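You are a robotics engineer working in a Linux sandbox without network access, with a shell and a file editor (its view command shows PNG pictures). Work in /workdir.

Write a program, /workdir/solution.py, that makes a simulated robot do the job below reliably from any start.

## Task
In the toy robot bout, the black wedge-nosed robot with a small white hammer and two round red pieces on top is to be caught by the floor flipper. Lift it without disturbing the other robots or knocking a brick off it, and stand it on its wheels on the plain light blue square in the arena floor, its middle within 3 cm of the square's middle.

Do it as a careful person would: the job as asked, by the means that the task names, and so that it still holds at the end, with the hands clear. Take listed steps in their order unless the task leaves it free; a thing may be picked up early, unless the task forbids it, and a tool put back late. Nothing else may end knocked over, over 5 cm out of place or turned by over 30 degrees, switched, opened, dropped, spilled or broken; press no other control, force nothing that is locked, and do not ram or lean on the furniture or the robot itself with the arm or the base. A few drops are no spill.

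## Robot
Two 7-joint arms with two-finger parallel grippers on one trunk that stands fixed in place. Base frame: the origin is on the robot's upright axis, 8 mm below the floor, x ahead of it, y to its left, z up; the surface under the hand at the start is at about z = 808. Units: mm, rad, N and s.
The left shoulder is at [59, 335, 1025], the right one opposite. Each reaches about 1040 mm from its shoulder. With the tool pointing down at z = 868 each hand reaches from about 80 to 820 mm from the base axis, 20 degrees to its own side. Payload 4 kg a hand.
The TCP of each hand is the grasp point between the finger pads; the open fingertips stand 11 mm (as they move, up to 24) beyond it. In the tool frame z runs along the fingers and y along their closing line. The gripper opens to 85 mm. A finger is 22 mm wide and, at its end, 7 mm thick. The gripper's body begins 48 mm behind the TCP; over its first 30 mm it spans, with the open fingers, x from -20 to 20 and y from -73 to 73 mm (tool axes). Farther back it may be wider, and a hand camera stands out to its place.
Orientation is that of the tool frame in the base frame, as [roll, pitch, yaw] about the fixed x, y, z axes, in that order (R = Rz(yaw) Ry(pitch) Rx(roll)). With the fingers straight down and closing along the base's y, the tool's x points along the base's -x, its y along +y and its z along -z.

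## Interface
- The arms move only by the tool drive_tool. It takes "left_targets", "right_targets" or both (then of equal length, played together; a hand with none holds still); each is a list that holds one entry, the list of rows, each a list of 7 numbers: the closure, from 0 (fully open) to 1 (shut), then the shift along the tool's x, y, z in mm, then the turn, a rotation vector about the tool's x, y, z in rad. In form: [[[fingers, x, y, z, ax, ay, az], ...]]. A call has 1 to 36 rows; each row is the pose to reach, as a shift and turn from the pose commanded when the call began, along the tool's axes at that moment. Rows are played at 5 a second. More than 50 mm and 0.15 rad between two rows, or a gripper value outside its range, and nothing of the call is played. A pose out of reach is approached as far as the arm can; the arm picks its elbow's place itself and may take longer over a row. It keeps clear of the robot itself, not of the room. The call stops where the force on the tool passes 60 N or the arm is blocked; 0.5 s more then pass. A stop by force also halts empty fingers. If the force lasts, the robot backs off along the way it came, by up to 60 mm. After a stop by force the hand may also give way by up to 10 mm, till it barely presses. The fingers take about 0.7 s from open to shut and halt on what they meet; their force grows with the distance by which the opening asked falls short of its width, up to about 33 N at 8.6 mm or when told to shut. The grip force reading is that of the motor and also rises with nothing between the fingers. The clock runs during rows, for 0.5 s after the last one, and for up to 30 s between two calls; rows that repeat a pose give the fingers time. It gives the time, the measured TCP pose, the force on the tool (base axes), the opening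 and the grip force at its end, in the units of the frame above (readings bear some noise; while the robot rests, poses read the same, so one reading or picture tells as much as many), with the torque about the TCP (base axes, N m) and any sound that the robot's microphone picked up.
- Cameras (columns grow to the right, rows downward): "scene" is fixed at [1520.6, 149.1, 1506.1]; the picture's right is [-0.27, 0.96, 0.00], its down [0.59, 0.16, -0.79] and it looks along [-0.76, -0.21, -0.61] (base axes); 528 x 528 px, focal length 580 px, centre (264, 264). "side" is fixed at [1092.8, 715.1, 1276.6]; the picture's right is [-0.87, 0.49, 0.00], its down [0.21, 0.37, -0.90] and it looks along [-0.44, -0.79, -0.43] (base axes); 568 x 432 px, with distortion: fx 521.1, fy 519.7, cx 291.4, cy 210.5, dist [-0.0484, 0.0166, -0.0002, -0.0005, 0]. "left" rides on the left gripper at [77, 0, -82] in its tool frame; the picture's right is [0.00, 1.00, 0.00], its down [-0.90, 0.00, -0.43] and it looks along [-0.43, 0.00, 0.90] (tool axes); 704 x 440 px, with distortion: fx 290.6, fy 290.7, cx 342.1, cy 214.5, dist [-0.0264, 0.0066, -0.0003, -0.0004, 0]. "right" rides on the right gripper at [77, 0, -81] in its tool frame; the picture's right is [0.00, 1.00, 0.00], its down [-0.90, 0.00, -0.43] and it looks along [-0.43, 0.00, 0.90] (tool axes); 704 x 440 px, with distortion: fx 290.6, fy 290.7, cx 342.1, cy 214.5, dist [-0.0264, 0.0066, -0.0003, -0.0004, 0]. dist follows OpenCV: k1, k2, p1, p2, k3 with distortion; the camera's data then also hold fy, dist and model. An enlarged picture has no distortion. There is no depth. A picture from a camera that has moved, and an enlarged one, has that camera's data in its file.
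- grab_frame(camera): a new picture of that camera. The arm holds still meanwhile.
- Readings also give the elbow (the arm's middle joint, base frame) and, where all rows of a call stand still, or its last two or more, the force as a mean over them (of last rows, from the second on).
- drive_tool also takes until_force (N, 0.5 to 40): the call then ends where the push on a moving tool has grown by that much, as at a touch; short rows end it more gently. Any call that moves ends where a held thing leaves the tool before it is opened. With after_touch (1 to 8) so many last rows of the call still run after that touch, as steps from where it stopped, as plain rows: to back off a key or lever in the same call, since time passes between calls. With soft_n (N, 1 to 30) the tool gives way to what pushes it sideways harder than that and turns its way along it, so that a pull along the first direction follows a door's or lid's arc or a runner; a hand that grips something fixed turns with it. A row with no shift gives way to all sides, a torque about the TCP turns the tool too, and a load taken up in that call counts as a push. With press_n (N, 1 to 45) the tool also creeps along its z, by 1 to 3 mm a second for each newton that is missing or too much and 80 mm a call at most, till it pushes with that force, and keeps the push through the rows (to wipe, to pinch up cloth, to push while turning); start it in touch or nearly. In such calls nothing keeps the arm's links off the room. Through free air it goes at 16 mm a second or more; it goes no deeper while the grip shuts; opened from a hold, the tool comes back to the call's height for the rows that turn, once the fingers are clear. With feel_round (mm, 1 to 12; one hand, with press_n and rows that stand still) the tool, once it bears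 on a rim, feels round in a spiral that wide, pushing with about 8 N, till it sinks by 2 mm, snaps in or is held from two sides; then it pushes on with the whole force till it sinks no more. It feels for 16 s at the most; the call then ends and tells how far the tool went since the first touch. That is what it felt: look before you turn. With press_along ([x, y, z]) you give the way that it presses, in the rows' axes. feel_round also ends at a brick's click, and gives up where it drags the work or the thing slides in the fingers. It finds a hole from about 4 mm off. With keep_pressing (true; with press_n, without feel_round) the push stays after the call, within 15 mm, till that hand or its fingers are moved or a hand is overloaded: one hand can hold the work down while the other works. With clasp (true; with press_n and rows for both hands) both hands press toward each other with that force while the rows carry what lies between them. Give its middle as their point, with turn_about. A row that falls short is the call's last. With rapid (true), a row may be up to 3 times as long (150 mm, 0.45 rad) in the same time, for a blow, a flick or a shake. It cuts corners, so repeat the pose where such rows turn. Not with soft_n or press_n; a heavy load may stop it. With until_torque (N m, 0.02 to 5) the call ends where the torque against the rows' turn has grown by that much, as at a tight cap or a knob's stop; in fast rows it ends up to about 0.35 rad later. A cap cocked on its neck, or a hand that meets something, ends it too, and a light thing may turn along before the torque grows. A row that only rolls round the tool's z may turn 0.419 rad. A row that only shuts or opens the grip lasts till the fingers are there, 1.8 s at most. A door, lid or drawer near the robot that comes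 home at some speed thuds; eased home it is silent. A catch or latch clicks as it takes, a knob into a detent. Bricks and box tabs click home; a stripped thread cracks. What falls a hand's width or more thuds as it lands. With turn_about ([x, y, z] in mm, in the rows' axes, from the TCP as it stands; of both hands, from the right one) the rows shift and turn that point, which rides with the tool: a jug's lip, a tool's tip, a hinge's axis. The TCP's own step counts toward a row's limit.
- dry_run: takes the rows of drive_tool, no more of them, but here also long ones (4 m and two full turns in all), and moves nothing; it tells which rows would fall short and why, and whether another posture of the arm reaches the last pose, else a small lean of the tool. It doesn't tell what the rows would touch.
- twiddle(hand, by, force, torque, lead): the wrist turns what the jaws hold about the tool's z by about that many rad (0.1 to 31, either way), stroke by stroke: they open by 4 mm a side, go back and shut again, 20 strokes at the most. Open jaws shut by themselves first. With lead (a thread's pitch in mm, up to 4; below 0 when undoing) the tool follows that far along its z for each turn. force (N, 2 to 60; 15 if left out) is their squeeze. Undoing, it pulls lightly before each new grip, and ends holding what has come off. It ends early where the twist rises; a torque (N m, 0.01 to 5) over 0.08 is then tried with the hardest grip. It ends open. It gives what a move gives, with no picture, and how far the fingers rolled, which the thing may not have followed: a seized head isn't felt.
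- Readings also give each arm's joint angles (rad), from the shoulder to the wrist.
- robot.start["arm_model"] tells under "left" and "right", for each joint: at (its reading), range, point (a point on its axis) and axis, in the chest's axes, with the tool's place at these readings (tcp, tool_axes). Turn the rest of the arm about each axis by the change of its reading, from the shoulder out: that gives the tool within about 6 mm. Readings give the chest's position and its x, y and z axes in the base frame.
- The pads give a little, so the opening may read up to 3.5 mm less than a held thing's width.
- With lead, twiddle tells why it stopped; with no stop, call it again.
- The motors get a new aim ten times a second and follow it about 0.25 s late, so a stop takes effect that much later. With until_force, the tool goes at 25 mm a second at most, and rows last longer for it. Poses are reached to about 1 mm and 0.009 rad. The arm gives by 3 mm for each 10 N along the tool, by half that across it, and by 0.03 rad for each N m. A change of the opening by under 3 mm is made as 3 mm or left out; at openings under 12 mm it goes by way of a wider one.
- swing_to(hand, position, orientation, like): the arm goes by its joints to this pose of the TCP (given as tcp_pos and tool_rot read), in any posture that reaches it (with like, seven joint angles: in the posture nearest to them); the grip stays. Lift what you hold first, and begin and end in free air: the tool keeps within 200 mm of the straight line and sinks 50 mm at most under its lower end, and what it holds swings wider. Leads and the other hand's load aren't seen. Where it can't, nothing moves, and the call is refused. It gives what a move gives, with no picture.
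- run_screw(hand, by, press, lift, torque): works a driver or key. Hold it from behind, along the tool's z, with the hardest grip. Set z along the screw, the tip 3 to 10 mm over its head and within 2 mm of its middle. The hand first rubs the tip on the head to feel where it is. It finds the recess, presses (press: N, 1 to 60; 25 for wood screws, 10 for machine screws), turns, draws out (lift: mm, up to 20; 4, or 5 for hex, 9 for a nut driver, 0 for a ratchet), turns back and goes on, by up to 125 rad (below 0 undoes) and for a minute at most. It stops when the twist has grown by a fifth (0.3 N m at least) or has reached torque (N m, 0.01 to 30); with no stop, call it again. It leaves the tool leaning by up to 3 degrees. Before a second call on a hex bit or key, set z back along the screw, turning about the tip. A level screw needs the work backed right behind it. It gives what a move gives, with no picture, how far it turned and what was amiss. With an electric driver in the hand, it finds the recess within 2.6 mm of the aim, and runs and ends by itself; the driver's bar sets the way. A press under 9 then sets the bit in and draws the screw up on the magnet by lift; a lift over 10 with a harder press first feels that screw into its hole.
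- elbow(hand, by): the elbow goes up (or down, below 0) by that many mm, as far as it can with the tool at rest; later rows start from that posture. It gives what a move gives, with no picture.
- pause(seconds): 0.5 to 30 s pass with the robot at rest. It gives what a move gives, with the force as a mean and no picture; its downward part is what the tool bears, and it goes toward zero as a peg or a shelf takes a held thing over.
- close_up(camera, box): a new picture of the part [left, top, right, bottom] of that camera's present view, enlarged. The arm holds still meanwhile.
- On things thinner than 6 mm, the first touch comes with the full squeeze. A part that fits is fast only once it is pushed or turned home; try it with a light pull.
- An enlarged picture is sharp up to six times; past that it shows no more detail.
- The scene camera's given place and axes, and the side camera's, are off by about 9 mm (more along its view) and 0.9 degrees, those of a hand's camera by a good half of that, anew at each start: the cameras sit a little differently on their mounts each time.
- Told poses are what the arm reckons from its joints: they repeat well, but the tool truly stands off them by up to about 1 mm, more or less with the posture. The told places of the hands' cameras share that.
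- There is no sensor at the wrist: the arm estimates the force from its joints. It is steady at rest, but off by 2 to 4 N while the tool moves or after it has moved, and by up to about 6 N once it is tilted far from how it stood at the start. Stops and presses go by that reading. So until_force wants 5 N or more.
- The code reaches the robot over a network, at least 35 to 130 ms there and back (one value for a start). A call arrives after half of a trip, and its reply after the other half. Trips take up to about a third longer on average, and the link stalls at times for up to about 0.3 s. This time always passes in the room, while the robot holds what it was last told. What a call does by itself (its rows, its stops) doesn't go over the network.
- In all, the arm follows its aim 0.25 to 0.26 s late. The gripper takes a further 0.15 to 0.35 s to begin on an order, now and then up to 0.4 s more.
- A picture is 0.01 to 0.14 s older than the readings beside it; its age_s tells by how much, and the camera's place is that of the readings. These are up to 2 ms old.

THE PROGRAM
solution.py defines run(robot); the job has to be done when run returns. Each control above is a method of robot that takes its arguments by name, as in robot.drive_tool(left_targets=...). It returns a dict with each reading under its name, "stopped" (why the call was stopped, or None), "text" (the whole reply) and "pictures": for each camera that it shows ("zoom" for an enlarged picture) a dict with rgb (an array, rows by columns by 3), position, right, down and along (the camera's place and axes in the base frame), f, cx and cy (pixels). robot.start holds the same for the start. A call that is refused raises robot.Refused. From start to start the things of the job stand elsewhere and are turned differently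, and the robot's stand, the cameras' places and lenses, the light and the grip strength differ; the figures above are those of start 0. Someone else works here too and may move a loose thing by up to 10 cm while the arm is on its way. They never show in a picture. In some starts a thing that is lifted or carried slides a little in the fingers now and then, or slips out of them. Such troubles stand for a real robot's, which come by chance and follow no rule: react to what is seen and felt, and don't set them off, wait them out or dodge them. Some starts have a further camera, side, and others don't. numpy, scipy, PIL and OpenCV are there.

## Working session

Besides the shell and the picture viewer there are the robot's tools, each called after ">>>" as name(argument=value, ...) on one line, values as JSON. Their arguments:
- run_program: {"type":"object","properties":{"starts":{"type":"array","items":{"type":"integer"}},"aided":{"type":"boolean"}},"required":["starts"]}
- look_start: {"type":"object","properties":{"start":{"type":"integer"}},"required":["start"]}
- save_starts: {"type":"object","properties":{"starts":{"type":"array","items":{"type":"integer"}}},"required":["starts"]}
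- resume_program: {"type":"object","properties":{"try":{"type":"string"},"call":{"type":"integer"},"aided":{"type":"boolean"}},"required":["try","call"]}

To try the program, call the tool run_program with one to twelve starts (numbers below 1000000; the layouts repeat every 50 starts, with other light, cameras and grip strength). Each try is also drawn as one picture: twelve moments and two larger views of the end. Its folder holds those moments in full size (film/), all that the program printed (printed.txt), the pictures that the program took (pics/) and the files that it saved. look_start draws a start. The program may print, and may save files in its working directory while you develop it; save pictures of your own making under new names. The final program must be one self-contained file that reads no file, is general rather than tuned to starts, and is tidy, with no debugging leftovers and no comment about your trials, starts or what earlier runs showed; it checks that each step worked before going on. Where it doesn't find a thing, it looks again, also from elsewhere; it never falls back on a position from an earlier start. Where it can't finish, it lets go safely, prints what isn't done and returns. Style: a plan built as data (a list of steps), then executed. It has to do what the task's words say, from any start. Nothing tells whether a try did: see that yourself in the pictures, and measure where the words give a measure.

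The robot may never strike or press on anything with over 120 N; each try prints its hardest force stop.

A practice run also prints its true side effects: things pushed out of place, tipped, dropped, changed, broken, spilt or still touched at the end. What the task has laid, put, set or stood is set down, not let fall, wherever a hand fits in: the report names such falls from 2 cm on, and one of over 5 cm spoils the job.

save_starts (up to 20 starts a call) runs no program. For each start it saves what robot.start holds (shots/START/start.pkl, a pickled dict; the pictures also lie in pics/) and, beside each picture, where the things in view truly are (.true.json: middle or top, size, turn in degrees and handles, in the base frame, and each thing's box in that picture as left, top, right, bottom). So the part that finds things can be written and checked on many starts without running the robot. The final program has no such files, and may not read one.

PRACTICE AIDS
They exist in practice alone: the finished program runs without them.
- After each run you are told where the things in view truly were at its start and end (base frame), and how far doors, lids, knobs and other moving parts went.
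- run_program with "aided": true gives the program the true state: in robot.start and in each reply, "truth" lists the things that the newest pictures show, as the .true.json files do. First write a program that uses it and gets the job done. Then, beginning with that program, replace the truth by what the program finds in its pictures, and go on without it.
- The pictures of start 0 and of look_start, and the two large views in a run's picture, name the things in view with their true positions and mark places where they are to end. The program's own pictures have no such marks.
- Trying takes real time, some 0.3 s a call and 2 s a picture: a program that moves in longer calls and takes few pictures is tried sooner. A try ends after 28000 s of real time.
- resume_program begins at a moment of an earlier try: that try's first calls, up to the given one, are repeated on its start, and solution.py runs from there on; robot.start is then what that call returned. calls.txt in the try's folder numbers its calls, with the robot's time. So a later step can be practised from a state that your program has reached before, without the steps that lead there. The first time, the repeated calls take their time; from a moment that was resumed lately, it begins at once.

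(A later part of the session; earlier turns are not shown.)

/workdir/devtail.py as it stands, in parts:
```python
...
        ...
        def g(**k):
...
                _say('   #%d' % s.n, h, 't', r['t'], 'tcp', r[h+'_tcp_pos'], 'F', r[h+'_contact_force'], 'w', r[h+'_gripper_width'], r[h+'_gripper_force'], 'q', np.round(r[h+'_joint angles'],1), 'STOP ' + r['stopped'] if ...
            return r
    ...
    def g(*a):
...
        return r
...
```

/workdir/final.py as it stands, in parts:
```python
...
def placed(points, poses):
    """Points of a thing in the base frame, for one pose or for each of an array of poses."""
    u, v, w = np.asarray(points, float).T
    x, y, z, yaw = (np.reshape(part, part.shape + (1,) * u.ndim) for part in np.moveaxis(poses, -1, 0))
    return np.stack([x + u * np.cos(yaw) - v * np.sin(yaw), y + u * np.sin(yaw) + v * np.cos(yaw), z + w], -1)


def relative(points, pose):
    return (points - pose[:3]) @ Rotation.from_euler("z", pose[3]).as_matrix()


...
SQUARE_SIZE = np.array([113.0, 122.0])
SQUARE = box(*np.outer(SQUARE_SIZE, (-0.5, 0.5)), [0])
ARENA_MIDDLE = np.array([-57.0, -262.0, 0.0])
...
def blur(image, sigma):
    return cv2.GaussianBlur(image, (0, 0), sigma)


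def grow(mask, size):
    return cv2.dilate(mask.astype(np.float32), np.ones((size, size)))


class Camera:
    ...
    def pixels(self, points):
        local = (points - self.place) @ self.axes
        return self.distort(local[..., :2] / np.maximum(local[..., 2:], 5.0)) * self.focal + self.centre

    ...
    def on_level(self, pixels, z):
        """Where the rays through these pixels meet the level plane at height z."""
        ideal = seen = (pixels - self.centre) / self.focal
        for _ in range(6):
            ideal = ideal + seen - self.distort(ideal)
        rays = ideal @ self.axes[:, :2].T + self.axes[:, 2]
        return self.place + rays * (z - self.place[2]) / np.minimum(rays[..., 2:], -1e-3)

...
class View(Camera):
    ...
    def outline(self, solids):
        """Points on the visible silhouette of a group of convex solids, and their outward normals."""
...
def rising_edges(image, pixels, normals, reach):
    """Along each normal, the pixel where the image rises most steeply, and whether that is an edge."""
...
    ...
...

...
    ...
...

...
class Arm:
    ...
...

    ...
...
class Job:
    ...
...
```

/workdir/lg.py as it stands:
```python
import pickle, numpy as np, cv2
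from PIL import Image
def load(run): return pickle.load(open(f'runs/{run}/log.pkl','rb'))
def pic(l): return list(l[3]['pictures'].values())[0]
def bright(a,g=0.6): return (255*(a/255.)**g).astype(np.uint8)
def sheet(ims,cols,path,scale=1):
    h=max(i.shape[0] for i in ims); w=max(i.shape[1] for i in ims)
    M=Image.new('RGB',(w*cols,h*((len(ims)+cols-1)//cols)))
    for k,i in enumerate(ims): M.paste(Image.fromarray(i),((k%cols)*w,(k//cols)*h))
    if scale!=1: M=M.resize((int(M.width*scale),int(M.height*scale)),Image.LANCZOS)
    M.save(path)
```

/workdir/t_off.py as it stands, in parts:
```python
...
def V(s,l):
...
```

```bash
    mount = np.r_[shifts[np.concatenate([contrast(part) for part in np.array_split(shifts, 16)]).argmax()], 0, 0, 0]
    for reach in (7, 4, 3):
        found, sharp = rising_edges(fine, Camera(picture, mount).pixels(points), normals, reach)
        mount = least_squares(lambda trial: np.r_[misses(trial), trial[:3] / 20, trial[3:] / 0.015], mount,
                              loss="cauchy", f_scale=0.5, x_scale=[1, 1, 1, 0.01, 0.01, 0.01]).x
    return mount, np.sum(np.abs(misses(mount)) < 1) / len(points)


def fit_pose(view, groups, pose):
    """Refine a pose till each group of solids is outlined by a rise of its image; and the share that fits."""
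    def misses(trial):
        return ((view.pixels(placed(model, trial)) - found) * normals).sum(1)[sharp] / scale

    for reach in (8, 5, 2.5, 1.5):
        scale = view.pixels_per_mm(pose[:3])
        edges = []
        for solids, image in groups:
            points, normals = view.outline([placed(solid, pose) for solid in solids])
            edges.append((points, normals, *rising_edges(image, view.pixels(points), normals, max(2.5, reach * scale))))
        points, normals, found, sharp = (np.concatenate(part) for part in zip(*edges))
        if sharp.sum() < 25:
            return pose, 0.0
        model = relative(points, pose)
        pose = least_squares(misses, pose, loss="cauchy", f_scale=reach / 4, x_scale=[1, 1, 1, 0.02]).x
    return pose, np.sum(np.abs(misses(pose)) < 1.2) / len(points)


def spot_square(view, floor):
    """Rough pose of the light blue patch that has the square's size and shape, or None."""
    found = []
    for level in (0.25, 0.16):
        mask = ((view.blue > level) & (view.light > 0.4)).astype(np.uint8)
        for contour in cv2.findContours(mask, cv2.RETR_EXTERNAL, cv2.CHAIN_APPROX_NONE)[0]:
            rim = view.on_level(contour[:, 0], floor)[:, :2].astype(np.float32)
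            middle, size, angle = cv2.minAreaRect(rim)
            misfit = np.abs(np.sort(size) / SQUARE_SIZE - 1).max()
            if misfit < 0.22 and cv2.contourArea(rim) > 0.85 * np.prod(size):
                found.append((misfit, (*middle, floor, np.radians((angle + 45) % 90 - 45))))
    return np.array(min(found)[1]) if found else None


def likeness(view, pose):
    """How well the colours at a pose match the black body, two red pieces and white hammer, from 0 to 1."""
    def at(image, points):
        return sample(image, view.pixels(placed(points, pose)))
    black = np.vstack([box((-42, -27, -14), (0, 10, 22), [33]), box((38, 48), (-24, -8, 8, 24), [16]),
                       box((-28, 14), [30], [31])])
    hammer = at(view.light, box((-3, -1, 1, 3), (-2, 6, 14, 22), [44])).reshape(4, 4).max(0)
    return (np.mean((at(view.light, black) < 0.55) & (at(view.red, black) < 0.15))
            * np.mean(at(view.red, disc(*RING.mean(0)[:2], 6, [43])) > 0.15)
            * np.mean(at(view.red, box((-29, -21), (-30, -23), [40])) > 0.15)
            * (0.6 + 0.4 * np.mean(hammer > 2 * np.median(at(view.light, black)))))


def spot_toy(view, ground):
    """Rough poses at which a pair of red pieces looks like the toy's top, the likeliest first."""
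    spots = []
    for level in (0.17, 0.3):
        _, _, stats, centres = cv2.connectedComponentsWithStats((view.red > level).astype(np.uint8))
        for area, spot in zip(stats[1:, cv2.CC_STAT_AREA], view.on_level(centres[1:], ground + 40)):
            if area > 5 and 60 < area / view.pixels_per_mm(spot) ** 2 < 900:
                spots.append(spot)
    span, middle = RING.mean(0) - BRICK.mean(0), (RING.mean(0) + BRICK.mean(0)) / 2
    found = []
    for ring, brick in itertools.permutations(spots, 2):
        if abs(length(ring - brick) - length(span)) < 12:
            pose = np.array([0, 0, ground, wrap(np.arctan2(*(ring - brick)[1::-1]) - np.arctan2(*span[1::-1]))])
            pose[:2] = ((ring + brick) / 2 - placed(middle, pose))[:2]
            found.append((likeness(view, pose), tuple(pose)))
    return [np.array(pose) for score, pose in sorted(found, reverse=True)[:3] if score > 0.3]


def fit_toy(view, guesses):
    """The toy's pose, refined from the first guess at which its outline fits, or None."""
    for guess in guesses:
        pose, share = fit_pose(view, [(TOY_BODY, view.light), (TOY_RED, -view.red)], guess)
        if share > 0.55:
            return pose
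    return None


# ------------------------------------------------------------------------------------- planning

class Arena:
    """The walls round the square, and a map of what stands on the floor between them."""

    def __init__(self, square):
        self.square = square
        ticks = np.arange(-ARENA_HALF, ARENA_HALF + 1, CELL)
        self.cells = self.spots(ticks).reshape(len(ticks), len(ticks), 3)
        self.painted = np.zeros(self.cells.shape[:2], bool)
        self.taken = self.painted.copy()
        self.room = np.full(self.taken.shape, float(ARENA_HALF))

    def spots(self, ticks):
        return placed(box(ticks, ticks, [0]) + ARENA_MIDDLE, self.square)

    def from_above(self, view):
        """For each cell: whether the view shows it, whether it is other than bare floor, and its colour."""
        at = view.pixels(self.cells)
        shown = view.holds(at) & (sample(view.hidden, at) < 0.5)
        light, tint = sample(view.light, at), sample(view.tint, at)
        marked = (shown & ((light < 0.3) | (tint > 0.25))).astype(np.uint8)
        return shown, cv2.morphologyEx(marked, cv2.MORPH_OPEN, np.ones((3, 3))) > 0, tint + np.maximum(0.5 - light, 0)

    def note_paint(self, first, second):
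        """Patches that look the same from two places lie flat in the floor."""
        (shown_a, marked_a, colour_a), (shown_b, marked_b, colour_b) = map(self.from_above, (first, second))
        count, labels = cv2.connectedComponents(grow(marked_a | marked_b, 9).astype(np.uint8))
        for patch in (labels == label for label in range(1, count)):
            both = patch & shown_a & shown_b
            if both.sum() > 0.9 * patch.sum() and np.corrcoef(colour_a[both], colour_b[both])[0, 1] > 0.9:
                self.painted |= patch

    def note_things(self, view, toy=None):
        shown, marked, _ = self.from_above(view)
        self.taken[shown] = (marked & ~self.painted)[shown]
        if toy is not None:
            behind_toy = sample(view.cover([placed(solid, toy) for solid in TOY_BODY + TOY_RED]), view.pixels(self.cells))
            self.taken &= grow(behind_toy, 7) == 0
        self.room = CELL * distance_transform_edt(~np.pad(self.taken, (0, 40), constant_values=False)) - CELL / 2

    def crowding(self, centres, radii):
        """A cost that grows as a set of balls comes near the walls or the things on the floor."""
        local = relative(centres, self.square) - ARENA_MIDDLE
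        to_wall = ARENA_HALF - np.abs(local[..., :2]).max(-1)
        to_thing = sample(self.room, (local[..., 1::-1] + ARENA_HALF) / CELL)
        cost = 0
        for distance, height, margin in ((to_wall, WALL_HEIGHT, 20), (to_thing, RIVAL_HEIGHT, 35)):
            gap = np.hypot(np.maximum(distance, 0), np.maximum(local[..., 2] - height, 0)) - radii
            cost += 40 * np.maximum(1 - gap / margin, 0) ** 2 + 30 * np.maximum(-gap, 0)
        return cost.sum(-1)


class Hold:
    """One arm holding the toy by one grip, with the tool at one tilt."""

    def __init__(self, side, grip, tilt):
        self.side, self.grip, self.tilt = side, grip, tilt
        lean = Rotation.from_euler("y", -grip.lean, degrees=True).as_matrix()
        self.axes = lean @ pointing(np.radians(grip.heading), tilt)
        self.tcp = grip.point - self.axes @ PAD_CORNER

    def tool(self, toy):
        """The tool's place and axes when the toy is at this pose."""
        return placed(self.tcp, toy), Rotation.from_euler("z", toy[3]).as_matrix() @ self.axes

    def cost(self, arena, poses):
        """How cramped the hand and the toy are at each pose; infinite where the arm does not reach."""
        wrist = placed(self.tcp - WRIST_TO_TCP * self.axes[:, 2], poses) - SHOULDERS[self.side]
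        swing = wrap(poses[..., 3] + np.radians(self.grip.heading) - np.arctan2(wrist[..., 1], wrist[..., 0]))
        reached = (length(wrist + (0, 0, self.grip.hover)) < WRIST_REACH) & (np.abs(swing) < np.radians(65))
        centres = np.vstack([HAND_BALLS[:, :3] @ self.axes.T + self.tcp, TOY_RIM])
        radii = np.r_[HAND_BALLS[:, 3], np.full(len(TOY_RIM), 8)]
        cost = np.full(reached.shape, np.inf)
        cost[reached] = arena.crowding(placed(centres, poses[reached]), radii)
        return cost

    def route(self, arena, start, end):
        """The cost of the best way between two poses, and the pose at which that way bends."""
        turn = wrap(end[3] - start[3])
        places = np.vstack([arena.spots(np.arange(-280, 281, 35)), np.linspace(start, end, 5)[1:4, :3]])
        bends = np.array([(x, y, start[2], start[3] + part * turn) for x, y, _ in places for part in (0, 0.5, 1)])
        cost = 0
        for tip in (start, np.r_[end[:3], start[3] + turn]):
            crowding = self.cost(arena, np.linspace(tip, bends, 12)[1:]).mean(0)
            cost += (apart(tip, bends) + 1) * (self.grip.risk + crowding / 20)
        return cost.min(), bends[cost.argmin()]


def choose_carry(arena, toy):
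    """The hold and the poses of the next carry, onto the square or to where another hold gets there; or None."""
    yaws = np.radians(np.arange(-180, 180, 15))
    offsets = np.repeat([0, 7, 14], len(yaws))
    goals = np.array([(*(arena.square[:2] - (offset, 0)), toy[2], yaw)
                      for offset, yaw in zip(offsets, itertools.cycle(yaws + arena.square[3]))])
    stops = np.array([(x, y, toy[2], yaw) for x, y, _ in arena.spots(np.arange(-270, 271, 30)) for yaw in yaws])
    stops = stops[length(stops[:, :2] - arena.square[:2]) > 160]
    ends = np.vstack([goals, stops])
    holds = [Hold(side, grip, tilt) for side in SHOULDERS for grip in GRIPS for tilt in grip.tilts]
    at_end = [hold.cost(arena, ends) + 2 * abs(hold.tilt - 28) + np.r_[12 * offsets, np.zeros(len(stops))]
              for hold in holds]

    last_leg = apart(stops[:, None], goals)
    onward = np.min([cost[len(goals):] + (hold.grip.risk * last_leg + cost[:len(goals)]).min(1)
                     for hold, cost in zip(holds, at_end)], 0)
    onward = np.r_[np.zeros(len(goals)), 400 + np.minimum(onward, 3000 + 5 * last_leg.min(1))]

    at_ends = np.array([hold.cost(arena, toy[None]) + cost + onward for hold, cost in zip(holds, at_end)])
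    at_least = at_ends + np.outer([hold.grip.risk for hold in holds], apart(toy, ends))
    best_cost, best = 12000, None
    for h, e in zip(*np.unravel_index(np.argsort(at_least, axis=None)[:60], at_least.shape)):
        if at_least[h, e] < best_cost:
            cost, bend = holds[h].route(arena, toy, ends[e])
            if at_ends[h, e] + cost < best_cost:
                best_cost, best = at_ends[h, e] + cost, (holds[h], [bend, ends[e]])
    return best


# ---------------------------------------------------------------------------------------- robot

class Arm:
    """One arm with its gripper and its camera."""

    def __init__(self, robot, side):
        self.robot, self.side = robot, side
        self.reply = robot.start
        self.closure = 0.0
        self.mount = np.zeros(6)

    def read(self, name):
        return np.asarray(self.reply[f"{self.side}_{name}"], float)

    def pose(self):
        return self.read("tcp_pos"), Rotation.from_euler("xyz", self.read("tool_rot")).as_matrix()

    def width(self):
        return float(self.read("gripper_width"))

    def in_base(self, parts):
        place, axes = self.pose()
        return [part @ axes.T + place for part in parts]

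    def drive(self, rows, **options):
        """Play rows of shifts and turns; true unless the call was stopped."""
        targets = [[[self.closure, *map(float, row)] for row in rows]]
        self.reply = self.robot.drive_tool(**{f"{self.side}_targets": targets}, **options)
        return not self.reply["stopped"]

    def way_to(self, place, axes):
        here, facing = self.pose()
        return (place - here) @ facing, Rotation.from_matrix(facing.T @ axes).as_rotvec()

    def is_at(self, place, axes, within):
        shift, turn = self.way_to(place, axes)
        return length(shift) < within and length(turn) < within / 80

    def move(self, place, axes, pace=28, **options):
        """Go straight to a pose, easing in and out, at about pace mm a row; true if it got there."""
        shift, turn = self.way_to(place, axes)
        count = int(np.clip(np.ceil(max(length(shift) / pace, length(turn) / min(0.09, pace / 150))), 2, 35))
        parts = np.minimum(np.arange(1, count + 2) / count, 1)
        rows = np.outer(parts ** 2 * (3 - 2 * parts), np.r_[shift, turn])
        return self.drive(rows, **options) and self.is_at(place, axes, 8)

    def rise_to(self, height):
        """Go up, drawing in at the top only as far as the arm's reach demands."""
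        place, axes = self.pose()
        if place[2] > height - 10:
            return True
        self.move(place + (0, 0, min(50, height - place[2])), axes, pace=10)
        self.move(self.within_reach(np.r_[place[:2], height], axes), axes)
        return self.pose()[0][2] > height - 15

    def within_reach(self, place, axes):
        wrist = place - WRIST_TO_TCP * axes[:, 2] - SHOULDERS[self.side]
        excess = length(wrist[:2]) - np.sqrt(WRIST_REACH ** 2 - wrist[2] ** 2)
        return place - max(excess, 0) * wrist * (1, 1, 0) / length(wrist[:2])

    def set_fingers(self, closure):
        self.closure = closure
        self.drive(np.zeros((1, 6)))
        self.reply = self.robot.pause(seconds=0.5)

    def turn_camera_forward(self):
        """Roll the hand till its camera is on the far side, the way that unwinds the last joint."""
        model = self.robot.start["arm_model"][self.side]
        sense = np.sign(np.dot(model["axis"][6], model["tool_axes"][2]))
        ahead = self.pose()[1][0]
        rolls = np.arctan2(ahead[1], ahead[0]) + 2 * np.pi * np.arange(-1, 2)
        roll = rolls[np.abs(self.read("joint angles")[6] + sense * rolls).argmin()]
        self.drive(np.outer(np.linspace(0, roll, int(abs(roll) / 0.3) + 2)[1:], (0, 0, 0, 0, 0, 1)))
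        return self.pose()[1][0, 0] > 0.8

    def park(self):
        tool = PARKING[self.side], pointing(0, 25)
        return self.is_at(*tool, 8) or self.move(*tool) or self.move(*tool)

    def look_at(self, point, back=70, heading=None, height=LOOK_HEIGHT):
        """Take a view of a point of the floor from above it and a little short of it."""
        if heading is None:
            heading = np.arctan2(*(point - SHOULDERS[self.side])[1::-1])
        place = point + (-back * np.cos(heading), -back * np.sin(heading), height)
        for tilt in range(20 + back // 8, 52, 2):
            axes = pointing(heading, tilt)
            if np.allclose(self.within_reach(place, axes), place):
                break
        self.move(self.within_reach(place, axes), axes)
        return self.view()

    def picture(self, frame=None):
        if frame is not None:
            return self.robot.close_up(camera=self.side, box=frame)["pictures"]["zoom"]
        self.reply = self.robot.pause(seconds=0.5)
        return self.robot.grab_frame(camera=self.side)["pictures"][self.side]

    def view(self, frame=None):
        return View(self.picture(frame), self.mount, self.in_base(gripper_solids(self.width())))

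    def calibrate(self, view):
        """Find how the camera truly sits, from an enlarged picture of the open fingers."""
        tails, heads = self.in_base(pad_outline(self.width()))
        mount, share = fit_mount(self.picture(view.frame(tails, 55)), tails, heads)
        if share > 0.8:
            self.mount = mount
        return share > 0.8


# ------------------------------------------------------------------------------------------ job

Step = namedtuple("Step", "what action arguments", defaults=[()])


def execute(plan):
    """Carry out the steps in their order; gives the first one that did not work, or None."""
    for step in plan:
        if not step.action(*step.arguments):
            return step
    return None


class Job:
    """What is known of the scene, and the steps; each step tells whether it worked."""

    def __init__(self, robot):
        self.robot = robot
        self.arms = {side: Arm(robot, side) for side in SHOULDERS}
        self.arm = self.arms["left"]
        self.square = None
        self.arena = None
        self.toy = None
        self.hold = None

    def plan(self):
        return [*(Step(f"ready the {side} hand", self.ready, (side,)) for side in self.arms),
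                Step("find the blue square", self.find_square),
                *(Step(f"calibrate the {side} hand's camera", self.calibrate, (side,)) for side in ("right", "left")),
                Step("measure the square and map the floor", self.survey),
                Step("find the wedge robot", self.find_toy),
                Step("stand the wedge robot on the square", self.bring_toy),
                Step("take the hands clear", self.withdraw)]

    def carry_plan(self, hold, route):
        legs = []
        for start, end in zip([self.toy] + route, route):
            end = np.r_[end[:3], start[3] + wrap(end[3] - start[3])]
            legs += list(np.linspace(start, end, int(apart(start, end) / 130) + 2)[1:])
        return [Step("look at the toy from where it is to be taken", self.approach, (hold,)),
                Step("line the fingers up over the toy", self.line_up),
                Step("lower the fingers round the toy", self.reach_down),
                Step("grip the toy", self.grip),
                Step("lift the toy", self.lift),
                *(Step("carry the toy", self.carry, (pose,)) for pose in legs),
                Step("set the toy down", self.set_down)]

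    # Getting ready and finding things.

    def use(self, side):
        """Give the arena to one arm; the other waits outside."""
        if self.arm.side != side and not self.arm.park():
            return False
        self.arm = self.arms[side]
        return True

    def use_nearest(self, point):
        """Keep the arm in use if it can look at the point, else change to the nearest."""
        distance = {side: length((point - shoulder)[:2]) for side, shoulder in SHOULDERS.items()}
        return distance[self.arm.side] < 1000 or self.use(min(distance, key=distance.get))

    def ready(self, side):
        arm = self.arms[side]
        return arm.rise_to(PARKING[side][2]) and arm.turn_camera_forward() and arm.park()

    def fixed_views(self):
        for camera in ("scene", "side"):
            if camera in self.robot.start["pictures"]:
                yield View(self.robot.grab_frame(camera=camera)["pictures"][camera])

    def sweeping_views(self):
        for side, heading in itertools.product(self.arms, (0, -0.4, 0.4)):
            if self.use(side):
                point = placed((850, 0, 0), np.r_[SHOULDERS[side][:2], TABLE_HEIGHT, heading])
                yield self.arm.look_at(point, back=160, height=280)

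    def find_square(self):
        for view in itertools.chain(self.fixed_views(), self.sweeping_views()):
            self.square = spot_square(view, TABLE_HEIGHT)
            if self.square is not None:
                return True
        return False

    def calibrate(self, side):
        spots = placed(box((30, 110, -50), (0, 90, -90), [0]) + ARENA_MIDDLE, self.square)
        return self.use(side) and any(self.arm.calibrate(self.arm.look_at(spot, back=150, heading=self.square[3]))
                                      for spot in spots)

    def survey(self):
        views = [self.arm.view()]
        for offset in ((10, -80, 0), (-30, -40, 0), (0, -140, 0)):
            views.append(self.arm.look_at(placed(offset, self.square), heading=self.square[3], height=200))
            guess = spot_square(views[-1], self.square[2])
            if guess is None:
                continue
            square, share = fit_pose(views[-1], [([SQUARE], -views[-1].blue)], guess)
            if share > 0.6:
                self.square, self.arena = square, Arena(square)
                self.arena.note_paint(views[0], views[-1])
                for view in reversed(views):
                    self.arena.note_things(view)
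                self.toy = next(iter(spot_toy(views[0], square[2])), None)
                return True
        return False

    def measure_toy(self, point, heading=None):
        """Look at a point of the floor; if the toy shows, go over it and measure it in an enlarged picture."""
        for _ in range(3):
            view = self.arm.look_at(point, heading=heading)
            guesses = spot_toy(view, self.square[2])
            if not guesses:
                return False
            if length((guesses[0][:3] - point)[:2]) < 50:
                toy = fit_toy(self.arm.view(view.frame(placed(np.vstack(TOY_BODY), guesses[0]), 45)), guesses)
                if toy is None or abs(toy[2] - self.square[2]) > 10:
                    return False
                self.toy = toy
                self.arena.note_things(view, toy)
                return True
            point = guesses[0][:3]
            if not self.use_nearest(point):
                return False
        return False

    def lookouts(self):
        if self.toy is not None:
            yield np.r_[self.toy[:2], self.square[2]]
        for view in self.fixed_views():
            for guess in spot_toy(view, self.square[2])[:1]:
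                if np.abs(relative(guess[:3], self.square) - ARENA_MIDDLE).max() < ARENA_HALF:
                    yield guess[:3]
        yield from self.arena.spots((0, -200, 150))

    def find_toy(self):
        return any(self.use_nearest(point) and self.measure_toy(point) for point in self.lookouts())

    # Carrying.

    def bring_toy(self):
        """Plan a carry and make it, then see where the toy stands, till that is on the square."""
        for _ in range(MAX_CARRIES):
            if self.on_square():
                break
            carry = choose_carry(self.arena, self.toy)
            if carry is None:
                return False
            failed = execute(self.carry_plan(*carry))
            if failed:
                print(f"Could not {failed.what}: letting go and looking again.")
            if execute([Step("let go", self.let_go), Step("see where the toy stands", self.find_toy)]):
                return False
        return self.on_square()

    def on_square(self):
        return length((self.toy - self.square)[:2]) < ON_SQUARE

    def toy_near(self, expected):
        """The toy's pose as the hand's camera shows it now, or None."""
        view = self.arm.view()
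        return fit_toy(view, [expected] + spot_toy(view, expected[2]))

    def toy_in_hand(self):
        """Where the toy is if it sits in the fingers as it was taken."""
        place, axes = self.arm.pose()
        pose = np.r_[place, np.arctan2(*(axes @ self.hold.axes[0])[1::-1])]
        return np.r_[placed(-self.hold.tcp, pose), pose[3]]

    def approach(self, hold):
        planned, self.hold = self.toy, hold
        return (self.use(hold.side) and self.measure_toy(planned[:3], planned[3] + np.radians(hold.grip.heading))
                and self.arm.side == hold.side and apart(self.toy, planned) < 10)

    def line_up(self):
        place, axes = self.hold.tool(raised(self.toy, TRAVEL_RISE))
        if not self.arm.move(self.arm.within_reach(place, axes), axes):
            return False
        for _ in range(4):
            if not self.arm.move(*self.hold.tool(raised(self.toy, self.hold.grip.hover)), until_force=2 * TOUCH_FORCE):
                return False
            seen = self.toy_near(self.toy)
            if seen is None or apart(seen, self.toy) > 10 or abs(seen[2] - self.toy[2]) > 5:
                return False
            self.toy = seen
            if self.arm.is_at(*self.hold.tool(raised(seen, self.hold.grip.hover)), 1.2):
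                break
        return True

    def reach_down(self):
        tool = self.hold.tool(self.toy)
        self.arm.move(*tool, pace=4, until_force=TOUCH_FORCE)
        seen = self.toy_near(self.toy)
        return self.arm.is_at(*tool, 4) and seen is not None and apart(seen, self.toy) < 6

    def holding(self):
        return self.arm.closure > 0 and -6 < self.arm.width() - self.hold.grip.width < 4

    def grip(self):
        self.arm.set_fingers(0.25)
        return self.holding()

    def lift(self):
        return self.carry(self.toy, pace=4)

    def carry(self, pose, pace=12):
        """Take the toy to a little above a pose, and see that it still hangs in the fingers as it did."""
        lift = self.hold.grip.lift
        if not (self.arm.move(*self.hold.tool(np.r_[pose[:2], self.toy[2] + lift, pose[3]]), pace) and self.holding()):
            return False
        expected = self.toy_in_hand()
        seen = self.toy_near(expected)
        return seen is not None and length((seen - expected)[:3]) < min(12, lift / 2)

    def set_down(self):
        """Lower the toy till it bears on the floor."""
        floor = self.toy[2]
        for _ in range(3):
            pose = self.toy_in_hand()
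            self.arm.move(*self.hold.tool(raised(pose, floor - 2 - pose[2])), pace=3, until_force=TOUCH_FORCE)
            pose = self.toy_in_hand()
            seen = pose if pose[2] < floor + 3 else self.toy_near(raised(pose, floor - pose[2]))
            if seen is not None and seen[2] < floor + 3:
                return True
        return False

    def let_go(self):
        """Set down what is held, open the fingers and take the hand up out of the arena."""
        if self.holding() and self.toy_in_hand()[2] > self.toy[2] + 3:
            self.set_down()
        if self.arm.closure > 0:
            self.toy = self.toy_in_hand()
            self.arm.set_fingers(0.0)
        return self.arm.width() > 83 and (self.square is None or self.arm.rise_to(self.square[2] + LOOK_HEIGHT))

    def withdraw(self):
        return self.let_go() and self.arm.park()


def run(robot):
    job = Job(robot)
    try:
        failed = execute(job.plan())
        trouble = failed and f"could not {failed.what}"
    except robot.Refused as refusal:
        trouble = f"the robot refused a call ({refusal})"
    if not trouble:
        print(f"The wedge robot stands {length((job.toy - job.square)[:2]):.0f} mm from the square's middle.")
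        return
    print(f"The job is not done: {trouble}.")
    try:
        job.withdraw()
    except robot.Refused as refusal:
        print(f"The hands may not be clear: {refusal}")
E
cat > devtail.py <<'E'


# ---- dev recorder (not part of the final program)
import pickle as _pk, time as _tm, traceback as _tb
_run = run
_LOG = open('log.txt', 'w'); _REC = []
np.set_printoptions(precision=2, suppress=True, linewidth=200)
def _say(*a): print(*a, file=_LOG, flush=True)
class _Proxy:
    def __init__(s, r): s._r = r; s.start = r.start; s.Refused = r.Refused; s.n = 0
    def __getattr__(s, name):
        f = getattr(s._r, name)
        def g(**k):
            r = f(**k); s.n += 1
            if name == 'drive_tool':
                h = 'left' if 'left_targets' in k else 'right'
                _say('   #%d' % s.n, h, 't', r['t'], 'tcp', r[h+'_tcp_pos'], 'F', r[h+'_contact_force'], 'w', r[h+'_gripper_width'], r[h+'_gripper_force'], 'q', np.round(r[h+'_joint angles'],1), 'STOP ' + r['stopped'] if r['stopped'] else '', [l for l in r['text'].split('\n') if 'sound' in l or 'heard' in l] or '')
            return r
        return g
def _wrap(name):
    f = globals()[name]
    def g(*a):
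        t = _tm.process_time(); r = f(*a); t = round(_tm.process_time() - t, 1)
        if name == 'choose_carry':
            _REC.append(('plan', a[0].square, a[0].taken.copy(), a[0].painted.copy(), a[1], r and (r[0].side, tuple(r[0].grip), r[0].tilt, r[1])))
            _say('  PLAN', t, a[1], r and (r[0].side, r[0].grip.heading, r[0].tilt, r[1]))
        else: _say('   ', name, t, r)
        return r
    globals()[name] = g
for _n in ('fit_mount', 'fit_pose', 'spot_square', 'choose_carry'): _wrap(_n)
_vi = View.__init__
def _vinit(s, picture, mount=(0,)*6, gripper=(), *a, **k):
    _REC.append(('view', picture, mount, gripper)); _say('    view', len(_REC) - 1); _vi(s, picture, mount, gripper, *a, **k)
View.__init__ = _vinit
def execute(plan):
    for step in plan:
        _say('STEP', step.what)
        if not step.action(*step.arguments):
            _say('FAILED', step.what); return step
def run(robot):
    try: _run(_Proxy(robot))
    except Exception: _say(_tb.format_exc()); raise
    finally: _pk.dump(_REC, open('rec.pkl', 'wb'))
E
cat > mk.sh <<'E'
cd /workdir && cat final.py devtail.py > solution.py && python -m py_compile solution.py
E
sh mk.sh
cat > t_off.py <<'E'
from lg import *; from final import *; import devlib, time
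np.set_printoptions(precision=2, suppress=True, linewidth=200)
M=pickle.load(open('mounts.pkl','rb'))
def V(s,l):
    h=l[1]; p,R,w=np.array(l[2][h+'_tcp_pos']),Rotation.from_euler('xyz',l[2][h+'_tool_rot']).as_matrix(),l[2][h+'_gripper_width']
    return View(pic(l),M[s,h],[g@R.T+p for g in gripper_solids(w)])
def draw(A,poses):
    im=np.full(A.taken.shape+(3,),220,np.uint8); im[A.painted]=(200,220,255); im[A.taken]=0
    im=cv2.resize(im,None,fx=2,fy=2,interpolation=0)
    for p in poses:
        q=(relative(placed([(-65,-38,0),(50,-38,0),(65,0,0),(50,38,0),(-65,38,0)],p),A.square)-ARENA_MIDDLE+350)[:,1::-1]/2
        cv2.polylines(im,[q.astype(np.int32)],True,(255,0,0))
    return im[::-1,::-1].copy()
if __name__=='__main__':
  ims=[]
  for s in (0,1,2,3,6,7,8,9):
    L=load(f'008_start{s}'); g=[t for t in L[0][3]['truth'] if t['name'].startswith('blue floor')][0]
    v=V(s,L[1]); sq,q=fit_pose(v,[([SQUARE],-v.blue)],spot_square(v,804)); print(s,sq[:3]-g['top'],np.degrees(sq[3])-g['yaw']-90,q)
    A=Arena(sq); A.note_paint(V(s,L[2]),v); A.note_things(v); A.note_things(V(s,L[2]))
    v=V(s,L[6]); toy=fit_toy(V(s,L[7]),spot_toy(v,sq[2])); A.note_things(v,toy)
    P=[toy]
    for k in range(3):
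        t=time.time(); h,r=choose_carry(A,P[-1]); P+=r; print('   ',round(time.time()-t,1),h.side,h.grip.heading,h.tilt,P[-3],r)
        if length((r[-1]-sq)[:2])<20: break
    ims.append(draw(A,P))
  sheet(ims,4,'pics/a.png')
E
python t_off.py
```

```text
0 [-0.12 -2.06  7.48] 0.15992549886136942 0.8817204301075269
    0.3 right 90 45 [ 860.82 -247.59  808.29   -1.64] [array([867.25, -85.35, 808.29,  -1.47]), array([873.68,  76.89, 808.29,  -1.31])]
    0.3 left 90 35 [873.68  76.89 808.29  -1.31] [array([874.31,  84.36, 808.29,  -1.31]), array([876.21, 106.78, 808.29,  -1.31])]
    0.3 left 90 35 [876.21 106.78 808.29  -1.31] [array([876.21, 106.78, 808.29,  -1.31]), array([876.21, 106.78, 808.29,  -1.31])]
1 [-0.42 -2.82  7.16] -0.5096411298993786 0.905982905982906
    0.3 right 90 45 [ 900.96 -180.    807.09   -1.57] [array([831.71,  58.7 , 807.09,  -1.31]), array([839.08, 148.53, 807.09,  -1.05])]
    0.6 left 0 30 [839.08 148.53 807.09  -1.05] [array([824.88, 178.92, 807.09,  -0.52]), array([810.67, 209.3 , 807.09,  -0.52])]
    0.3 left 0 30 [810.67 209.3  807.09  -0.52] [array([810.67, 209.3 , 807.09,  -0.52]), array([810.67, 209.3 , 807.09,  -0.52])]
2 [-1.08 -0.17  5.52] 0.4334514391911739 0.8829787234042553
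    0.8 right 90 30 [ 851.21 -309.41  807.16   -1.63] [array([ 825.01, -273.69,  807.16,   -1.21]), array([ 798.8 , -237.97,  807.16,   -0.79])]
    0.4 left 0 45 [ 798.8  -237.97  807.16   -0.79] [array([835.46, -30.23, 807.16,   0.18]), array([982.92, 220.83, 807.16,   0.18])]
3 [ 0.76 -1.56  5.03] 0.019898558048254245 0.9026548672566371
    0.4 right 90 48 [ 974.86 -190.15  803.33   -1.43] [array([ 936.03, -143.52,  803.33,   -0.98]), array([897.21, -96.89, 803.33,  -0.52])]
    0.3 left 0 45 [897.21 -96.89 803.33  -0.52] [array([903.99,  81.28, 803.33,  -0.07]), array([910.76, 259.44, 803.33,   0.38])]
6 [-0.86 -1.74  5.02] 0.5304165549030273 0.8921568627450981
    0.3 right 90 30 [ 903.11 -282.24  794.55   -1.61] [array([ 864.86, -242.54,  794.55,   -1.2 ]), array([ 826.61, -202.84,  794.55,   -0.79])]
    0.3 left 0 45 [ 826.61 -202.84  794.55   -0.79] [array([898.37,  14.21, 794.55,  -0.29]), array([970.14, 231.26, 794.55,   0.2 ])]
7 [ 0.31 -1.91  5.96] 0.29597612191037115 0.9026548672566371
    0.4 right 90 30 [ 819.4  -131.74  792.7    -1.54] [array([ 818.65, -127.05,  792.7 ,   -1.3 ]), array([ 817.9 , -122.35,  792.7 ,   -1.05])]
    0.7 left 0 40 [ 817.9  -122.35  792.7    -1.05] [array([776.48, 152.43, 792.7 ,  -0.52]), array([902.31, 380.09, 792.7 ,   0.01])]
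8 [-0.39 -2.75  5.27] 0.12503654744826065 0.8910891089108911
    0.3 right 90 45 [ 982.58 -285.37  795.59   -1.44] [array([ 912.99, -238.23,  795.59,   -0.98]), array([ 843.41, -191.08,  795.59,   -0.52])]
    0.3 left 0 45 [ 843.41 -191.08  795.59   -0.52] [array([894.51,  21.58, 795.59,  -0.08]), array([945.61, 234.25, 795.59,   0.37])]
9 [0.15 0.06 5.49] 0.0031474108947691093 0.8829787234042553
    0.3 right 90 35 [ 917.4  -344.76  809.     -1.66] [array([ 870.57, -279.61,  809.  ,   -1.22]), array([ 823.74, -214.47,  809.  ,   -0.79])]
    0.3 left 0 45 [ 823.74 -214.47  809.     -0.79] [array([836.78,   5.37, 809.  ,  -0.79]), array([983.15, 183.06, 809.  ,  -0.1 ])]
```

View /workdir/pics/a.png

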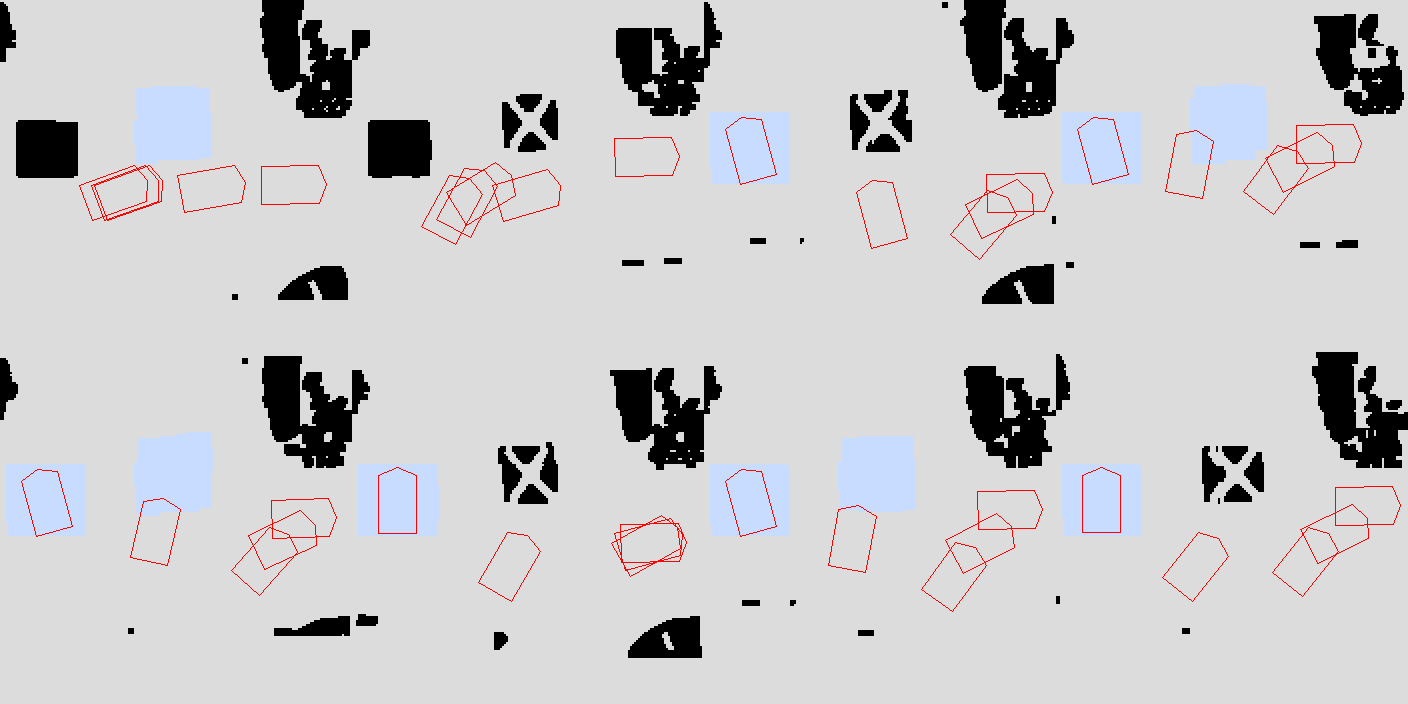

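```bash
cd /workdir && cat > t2.py <<'E'
from t_off import *
for s in (0,1,2,3,6,7,8,9):
    L=load(f'008_start{s}'); g=[t for t in L[0][3]['truth'] if t['name'].startswith('blue floor')][0]
    o=[]
    for i in (1,2):
        v=V(s,L[i]); sq,q=fit_pose(v,[([SQUARE],-v.blue)],spot_square(v,804)); T=np.r_[g['top'],sq[3]]
        for im in (-v.blue,-v.blue*v.light):
            P,N=v.outline([placed(SQUARE,T)]); f,ok=rising_edges(im,v.pixels(P),N,6); Q=relative(v.on_level(f,T[2]),T); P=relative(P,T)
            o.append(np.array([np.median(Q[ok&(abs(P[:,a]-b)<.01),a]) for a,b in ((0,-56.5),(0,56.5),(1,-61),(1,61))]).round(1))
    print(s,*o)
    A=Arena(T)
    (sa,ma,ca),(sb,mb,cb)=map(A.from_above,(V(s,L[4]),V(s,L[2])))
    (sc,mc,cc)=A.from_above(V(s,L[1]))
    for sa,ma,ca in ((sa,ma,ca),(sc,mc,cc)):
      n,lab=cv2.connectedComponents(grow(ma|mb,9).astype(np.uint8))
      print('     ',[(int((lab==k).sum()),round(float(np.corrcoef(blur(ca,1.2)[b],blur(cb,1.2)[b])[0,1]),2)) for k in range(1,n) for b in [(lab==k)&sa&sb] if b.sum()>.6*(lab==k).sum()])
E
python t2.py
```

```text
0 [-56.5  59.2 -63.4  61.9] [-55.2  58.  -61.2  60.8] [-56.5  59.7 -63.   62.7] [-55.3  58.3 -60.5  61.5]
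      [(1073, 0.64), (1480, 0.98), (1388, 0.98), (2378, 0.75), (317, 0.98)]
      [(1480, 0.99), (1404, 0.99), (343, 0.97)]
1 [-57.3  58.4 -64.2  61. ] [-56.1  56.9 -62.2  60. ] [-56.7  59.7 -64.7  60.7] [-55.6  58.2 -62.3  59.5]
      [(3413, 0.68), (1497, 0.99), (1445, 0.97), (313, 0.98)]
      [(1496, 1.0), (1525, 0.99)]
2 [-57.7  57.2 -61.6  62.8] [-56.3  56.  -59.4  61.7] [-57.9  57.7 -62.   63.4] [-56.7  56.2 -59.5  62.2]
      [(975, 0.8), (1477, 0.99), (1475, 0.98), (2443, 0.9), (315, 0.99)]
      [(1464, 1.0), (1524, 1.0), (360, 0.98)]
3 [-56.3  58.5 -63.1  61.4] [-55.2  57.4 -61.1  60.4] [-56.3  58.9 -63.7  61.2] [-55.1  57.4 -61.4  60.3]
      [(1479, 0.97), (3581, 0.71), (1405, 0.98), (337, 0.97)]
      [(1479, 1.0), (1435, 0.99)]
6 [-57.3  57.4 -63.   61.4] [-56.3  56.3 -61.2  60.4] [-57.2  58.3 -63.2  61.7] [-56.3  56.8 -61.   60.8]
      [(1099, 0.63), (1477, 1.0), (1461, 1.0), (2341, 0.81), (279, 0.99)]
      [(1477, 1.0), (1514, 1.0), (363, 0.98)]
7 [-56.7  58.2 -63.1  61.4] [-55.9  57.4 -61.2  60.6] [-56.3  59.2 -63.9  61.2] [-55.1  58.3 -61.7  60.2]
      [(1051, 0.6), (1479, 1.0), (1384, 0.98), (2504, 0.76), (344, 0.97)]
      [(1480, 1.0), (1497, 0.98)]
8 [-57.1  57.4 -64.2  60.6] [-56.3  56.3 -62.1  59.7] [-57.2  58.  -63.6  61. ] [-56.3  56.8 -61.5  60. ]
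      [(3302, 0.73), (1479, 0.99), (1395, 0.99), (314, 0.99)]
      [(1478, 1.0), (1402, 0.99), (340, 0.98)]
9 [-56.3  58.5 -61.5  63.3] [-55.3  57.2 -59.2  62.4] [-56.7  58.6 -61.7  63.8] [-55.8  57.4 -59.4  62.8]
      [(1494, 0.98), (3535, 0.84), (1431, 0.96), (338, 0.97)]
      [(1460, 1.0), (1367, 0.99), (297, 0.96)]
```

```bash
cd /workdir && python - <<'E'
s=open('final.py').read()
def rep(a,b):
    global s
    assert s.count(a)==1,(s.count(a),a); s=s.replace(a,b)
rep('''                *(Step(f"calibrate the {side} hand's camera", self.calibrate, (side,)) for side in ("right", "left")),
                Step("measure the square and map the floor", self.survey),
''','''                Step("calibrate the left hand's camera", self.calibrate, ("left",)),
                Step("measure the square", self.measure_square),
                Step("map the floor", self.map_floor),
                Step("calibrate the right hand's camera", self.calibrate, ("right",)),
''')
a=s.index('    def survey(self):'); b=s.index('    def measure_toy')
s=s[:a]+'''    def measure_square(self):
        for offset in ((10, -60, 0), (-30, -20, 0), (0, -130, 0)):
            view = self.arm.look_at(placed(offset, self.square), heading=self.square[3], height=200)
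            guess = spot_square(view, self.square[2])
            if guess is not None:
                square, share = fit_pose(view, [([SQUARE], -view.blue * view.light)], guess)
                if share > 0.6:
                    self.square = square
                    return True
        return False

    def map_floor(self):
        self.arena = Arena(self.square)
        views = [self.arm.look_at(placed(ARENA_MIDDLE + offset, self.square), heading=self.square[3], height=280)
                 for offset in ((80, 100, 0), (40, -70, 0), (-260, -50, 0))]
        self.arena.note_paint(*views[:2])
        for view in views:
            self.arena.note_things(view)
        self.toy = next((guess for view in views[1:] for guess in spot_toy(view, self.square[2])), None)
        return self.arena.taken.mean() < 0.6

'''+s[b:]
rep('''        return shown, cv2.morphologyEx(marked, cv2.MORPH_OPEN, np.ones((3, 3))) > 0, tint + np.maximum(0.5 - light, 0)
''','''        marked = cv2.morphologyEx(marked, cv2.MORPH_OPEN, np.ones((3, 3))) > 0
        return shown, marked, blur(tint + np.maximum(0.5 - light, 0), 1.2)
''')
rep("[0, 1] > 0.9:","[0, 1] > 0.94:")
rep('''        self.painted = np.zeros(self.cells.shape[:2], bool)
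        self.taken = self.painted.copy()
''','''        self.painted = np.all(np.abs(relative(self.cells, square)[..., :2]) < SQUARE_SIZE / 2 + 20, -1)
        self.taken = np.zeros_like(self.painted)
''')
rep("~np.pad(self.taken, (0, 40), constant_values=False))","~self.taken)")
open('final.py','w').write(s)
E
sh mk.sh
```

```text
(no output)
```

>>> run_program(starts=[1])

```text
start 1: the program ran to its end; ended at 339 s after 322 calls; force stops 0; side effects: none; picture: runs/010_start1/film.png
truly, at the start (base frame, mm): black wedge toy robot middle [901.0, -179.0, 829.0], turned -90.0 degrees; blue floor flipper square top [931.0, 321.0, 807.0], turned -91.0 degrees; yellow armour brick middle [585.0, 162.0, 849.0], turned -21.0 degrees; trophy cup middle [526.0, -732.0, 860.0], turned -101.0 degrees; grey flywheel middle [626.0, 146.0, 851.0], turned to 0.0 degrees (shut 0.0, open 360.0); red spinner toy robot rear wheels middle [589.0, 161.0, 819.0], turned to 0.0 degrees (shut 0.0, open 360.0); red spinner toy robot middle [618.0, 150.0, 828.0], turned -21.0 degrees; thin black rod middle [626.0, 279.0, 809.0], turned -91.0 degrees; red spinner toy robot front wheels middle [630.0, 145.0, 819.0], turned to 0.0 degrees (shut 0.0, open 360.0); blue armour brick middle [540.0, -407.0, 849.0], turned 9.0 degrees; white flipper toy robot rear wheels middle [543.0, -407.0, 819.0], turned to -0.0 degrees (shut 0.0, open 360.0); red score dial middle [540.0, -859.0, 824.0], turned to 0.0 degrees (shut 0.0, open 200.0); white flipper toy robot middle [580.0, -401.0, 826.0], turned 9.0 degrees; blue armour brick middle [576.0, -35.0, 849.0], turned 24.0 degrees; grey scoop of the white robot middle [597.0, -399.0, 832.0], turned to -0.0 degrees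 (shut 0.0, open 70.0); white flipper toy robot front wheels middle [587.0, -400.0, 819.0], turned to -0.0 degrees (shut 0.0, open 360.0)
truly, at the end (base frame, mm): black wedge toy robot middle [860.0, -149.0, 829.0], turned -46.0 degrees; blue floor flipper square top [931.0, 321.0, 807.0], turned -91.0 degrees; blue armour brick middle [540.0, -407.0, 849.0], turned 9.0 degrees; white flipper toy robot middle [580.0, -401.0, 826.0], turned 9.0 degrees; white flipper toy robot rear wheels middle [543.0, -407.0, 819.0], turned to -0.0 degrees (shut 0.0, open 360.0); grey scoop of the white robot middle [597.0, -399.0, 832.0], turned to -0.0 degrees (shut 0.0, open 70.0); white flipper toy robot front wheels middle [587.0, -400.0, 819.0], turned to -0.0 degrees (shut 0.0, open 360.0); sponge middle [720.0, -377.0, 823.0]; thin black rod middle [626.0, 279.0, 809.0], turned -91.0 degrees; yellow armour brick middle [585.0, 162.0, 849.0], turned -21.0 degrees; grey flywheel middle [626.0, 146.0, 851.0], turned to 0.0 degrees (shut 0.0, open 360.0); red spinner toy robot rear wheels middle [589.0, 161.0, 819.0], turned to 0.0 degrees (shut 0.0, open 360.0); dial middle [818.0, -459.0, 855.0], turned to 0.0 degrees (shut 0.0, open 355.0); red spinner toy robot middle [618.0, 150.0, 828.0], turned -21.0 degrees; trophy cup middle [526.0, -732.0, 860.0], turned -101.0 degrees; kitchen timer middle [818.0, -459.0, 824.0], turned -81.0 degrees
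truly, parts that move: grey flywheel turns from 0 (shut) to 360 (open) degrees: 0 at the start, 0 to 0 on the way, 0 at the end; red spinner toy robot rear wheels turns from 0 (shut) to 360 (open) degrees: 0 at the start, 0 to 0 on the way, 0 at the end; red spinner toy robot front wheels turns from 0 (shut) to 360 (open) degrees: 0 at the start, 0 to 0 on the way, 0 at the end; white flipper toy robot rear wheels turns from 0 (shut) to 360 (open) degrees: -0 at the start, -0 to -0 on the way, -0 at the end; red score dial turns from 0 (shut) to 200 (open) degrees: 0 at the start, 0 to 0 on the way, 0 at the end; grey scoop of the white robot turns from 0 (shut) to 70 (open) degrees: -0 at the start, -0 to -0 on the way, -0 at the end; white flipper toy robot front wheels turns from 0 (shut) to 360 (open) degrees: -0 at the start, -0 to -0 on the way, -0 at the end; blue score dial turns from 0 (shut) to 200 (open) degrees: 0 at the start, 0 to 0 on the way, 0 at the end
Could not line the fingers up over the toy: letting go and looking again.
Could not line the fingers up over the toy: letting go and looking again.
Could not line the fingers up over the toy: letting go and looking again.
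Could not line the fingers up over the toy: letting go and looking again.
Could not line the fingers up over the toy: letting go and looking again.
Could not line the fingers up over the toy: letting go and looking again.
Could not line the fingers up over the toy: letting go and looking again.
Could not line the fingers up over the toy: letting go and looking again.
Could not line the fingers up over the toy: letting go and looking again.
Could not line the fingers up over the toy: letting go and looking again.
Could not line the fingers up over the toy: letting go and looking again.
Could not line the fingers up over the toy: letting go and looking again.
Could not line the fingers up over the toy: letting go and looking again.
Could not line the fingers up over the toy: letting go and looking again.
Could not line the fingers up over the toy: letting go and looking again.
Could not line the fingers up over the toy: letting go and looking again.
Could not line the fingers up over the toy: letting go and looking again.
Could not line the fingers up over the toy: letting go and looking again.
Could not line the fingers up over the toy: letting go and looking again.
Could not line the fingers up over the toy: letting go and looking again.
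Could not line the fingers up over the toy: letting go and looking again.
The job is not done: could not stand the wedge robot on the square.
```

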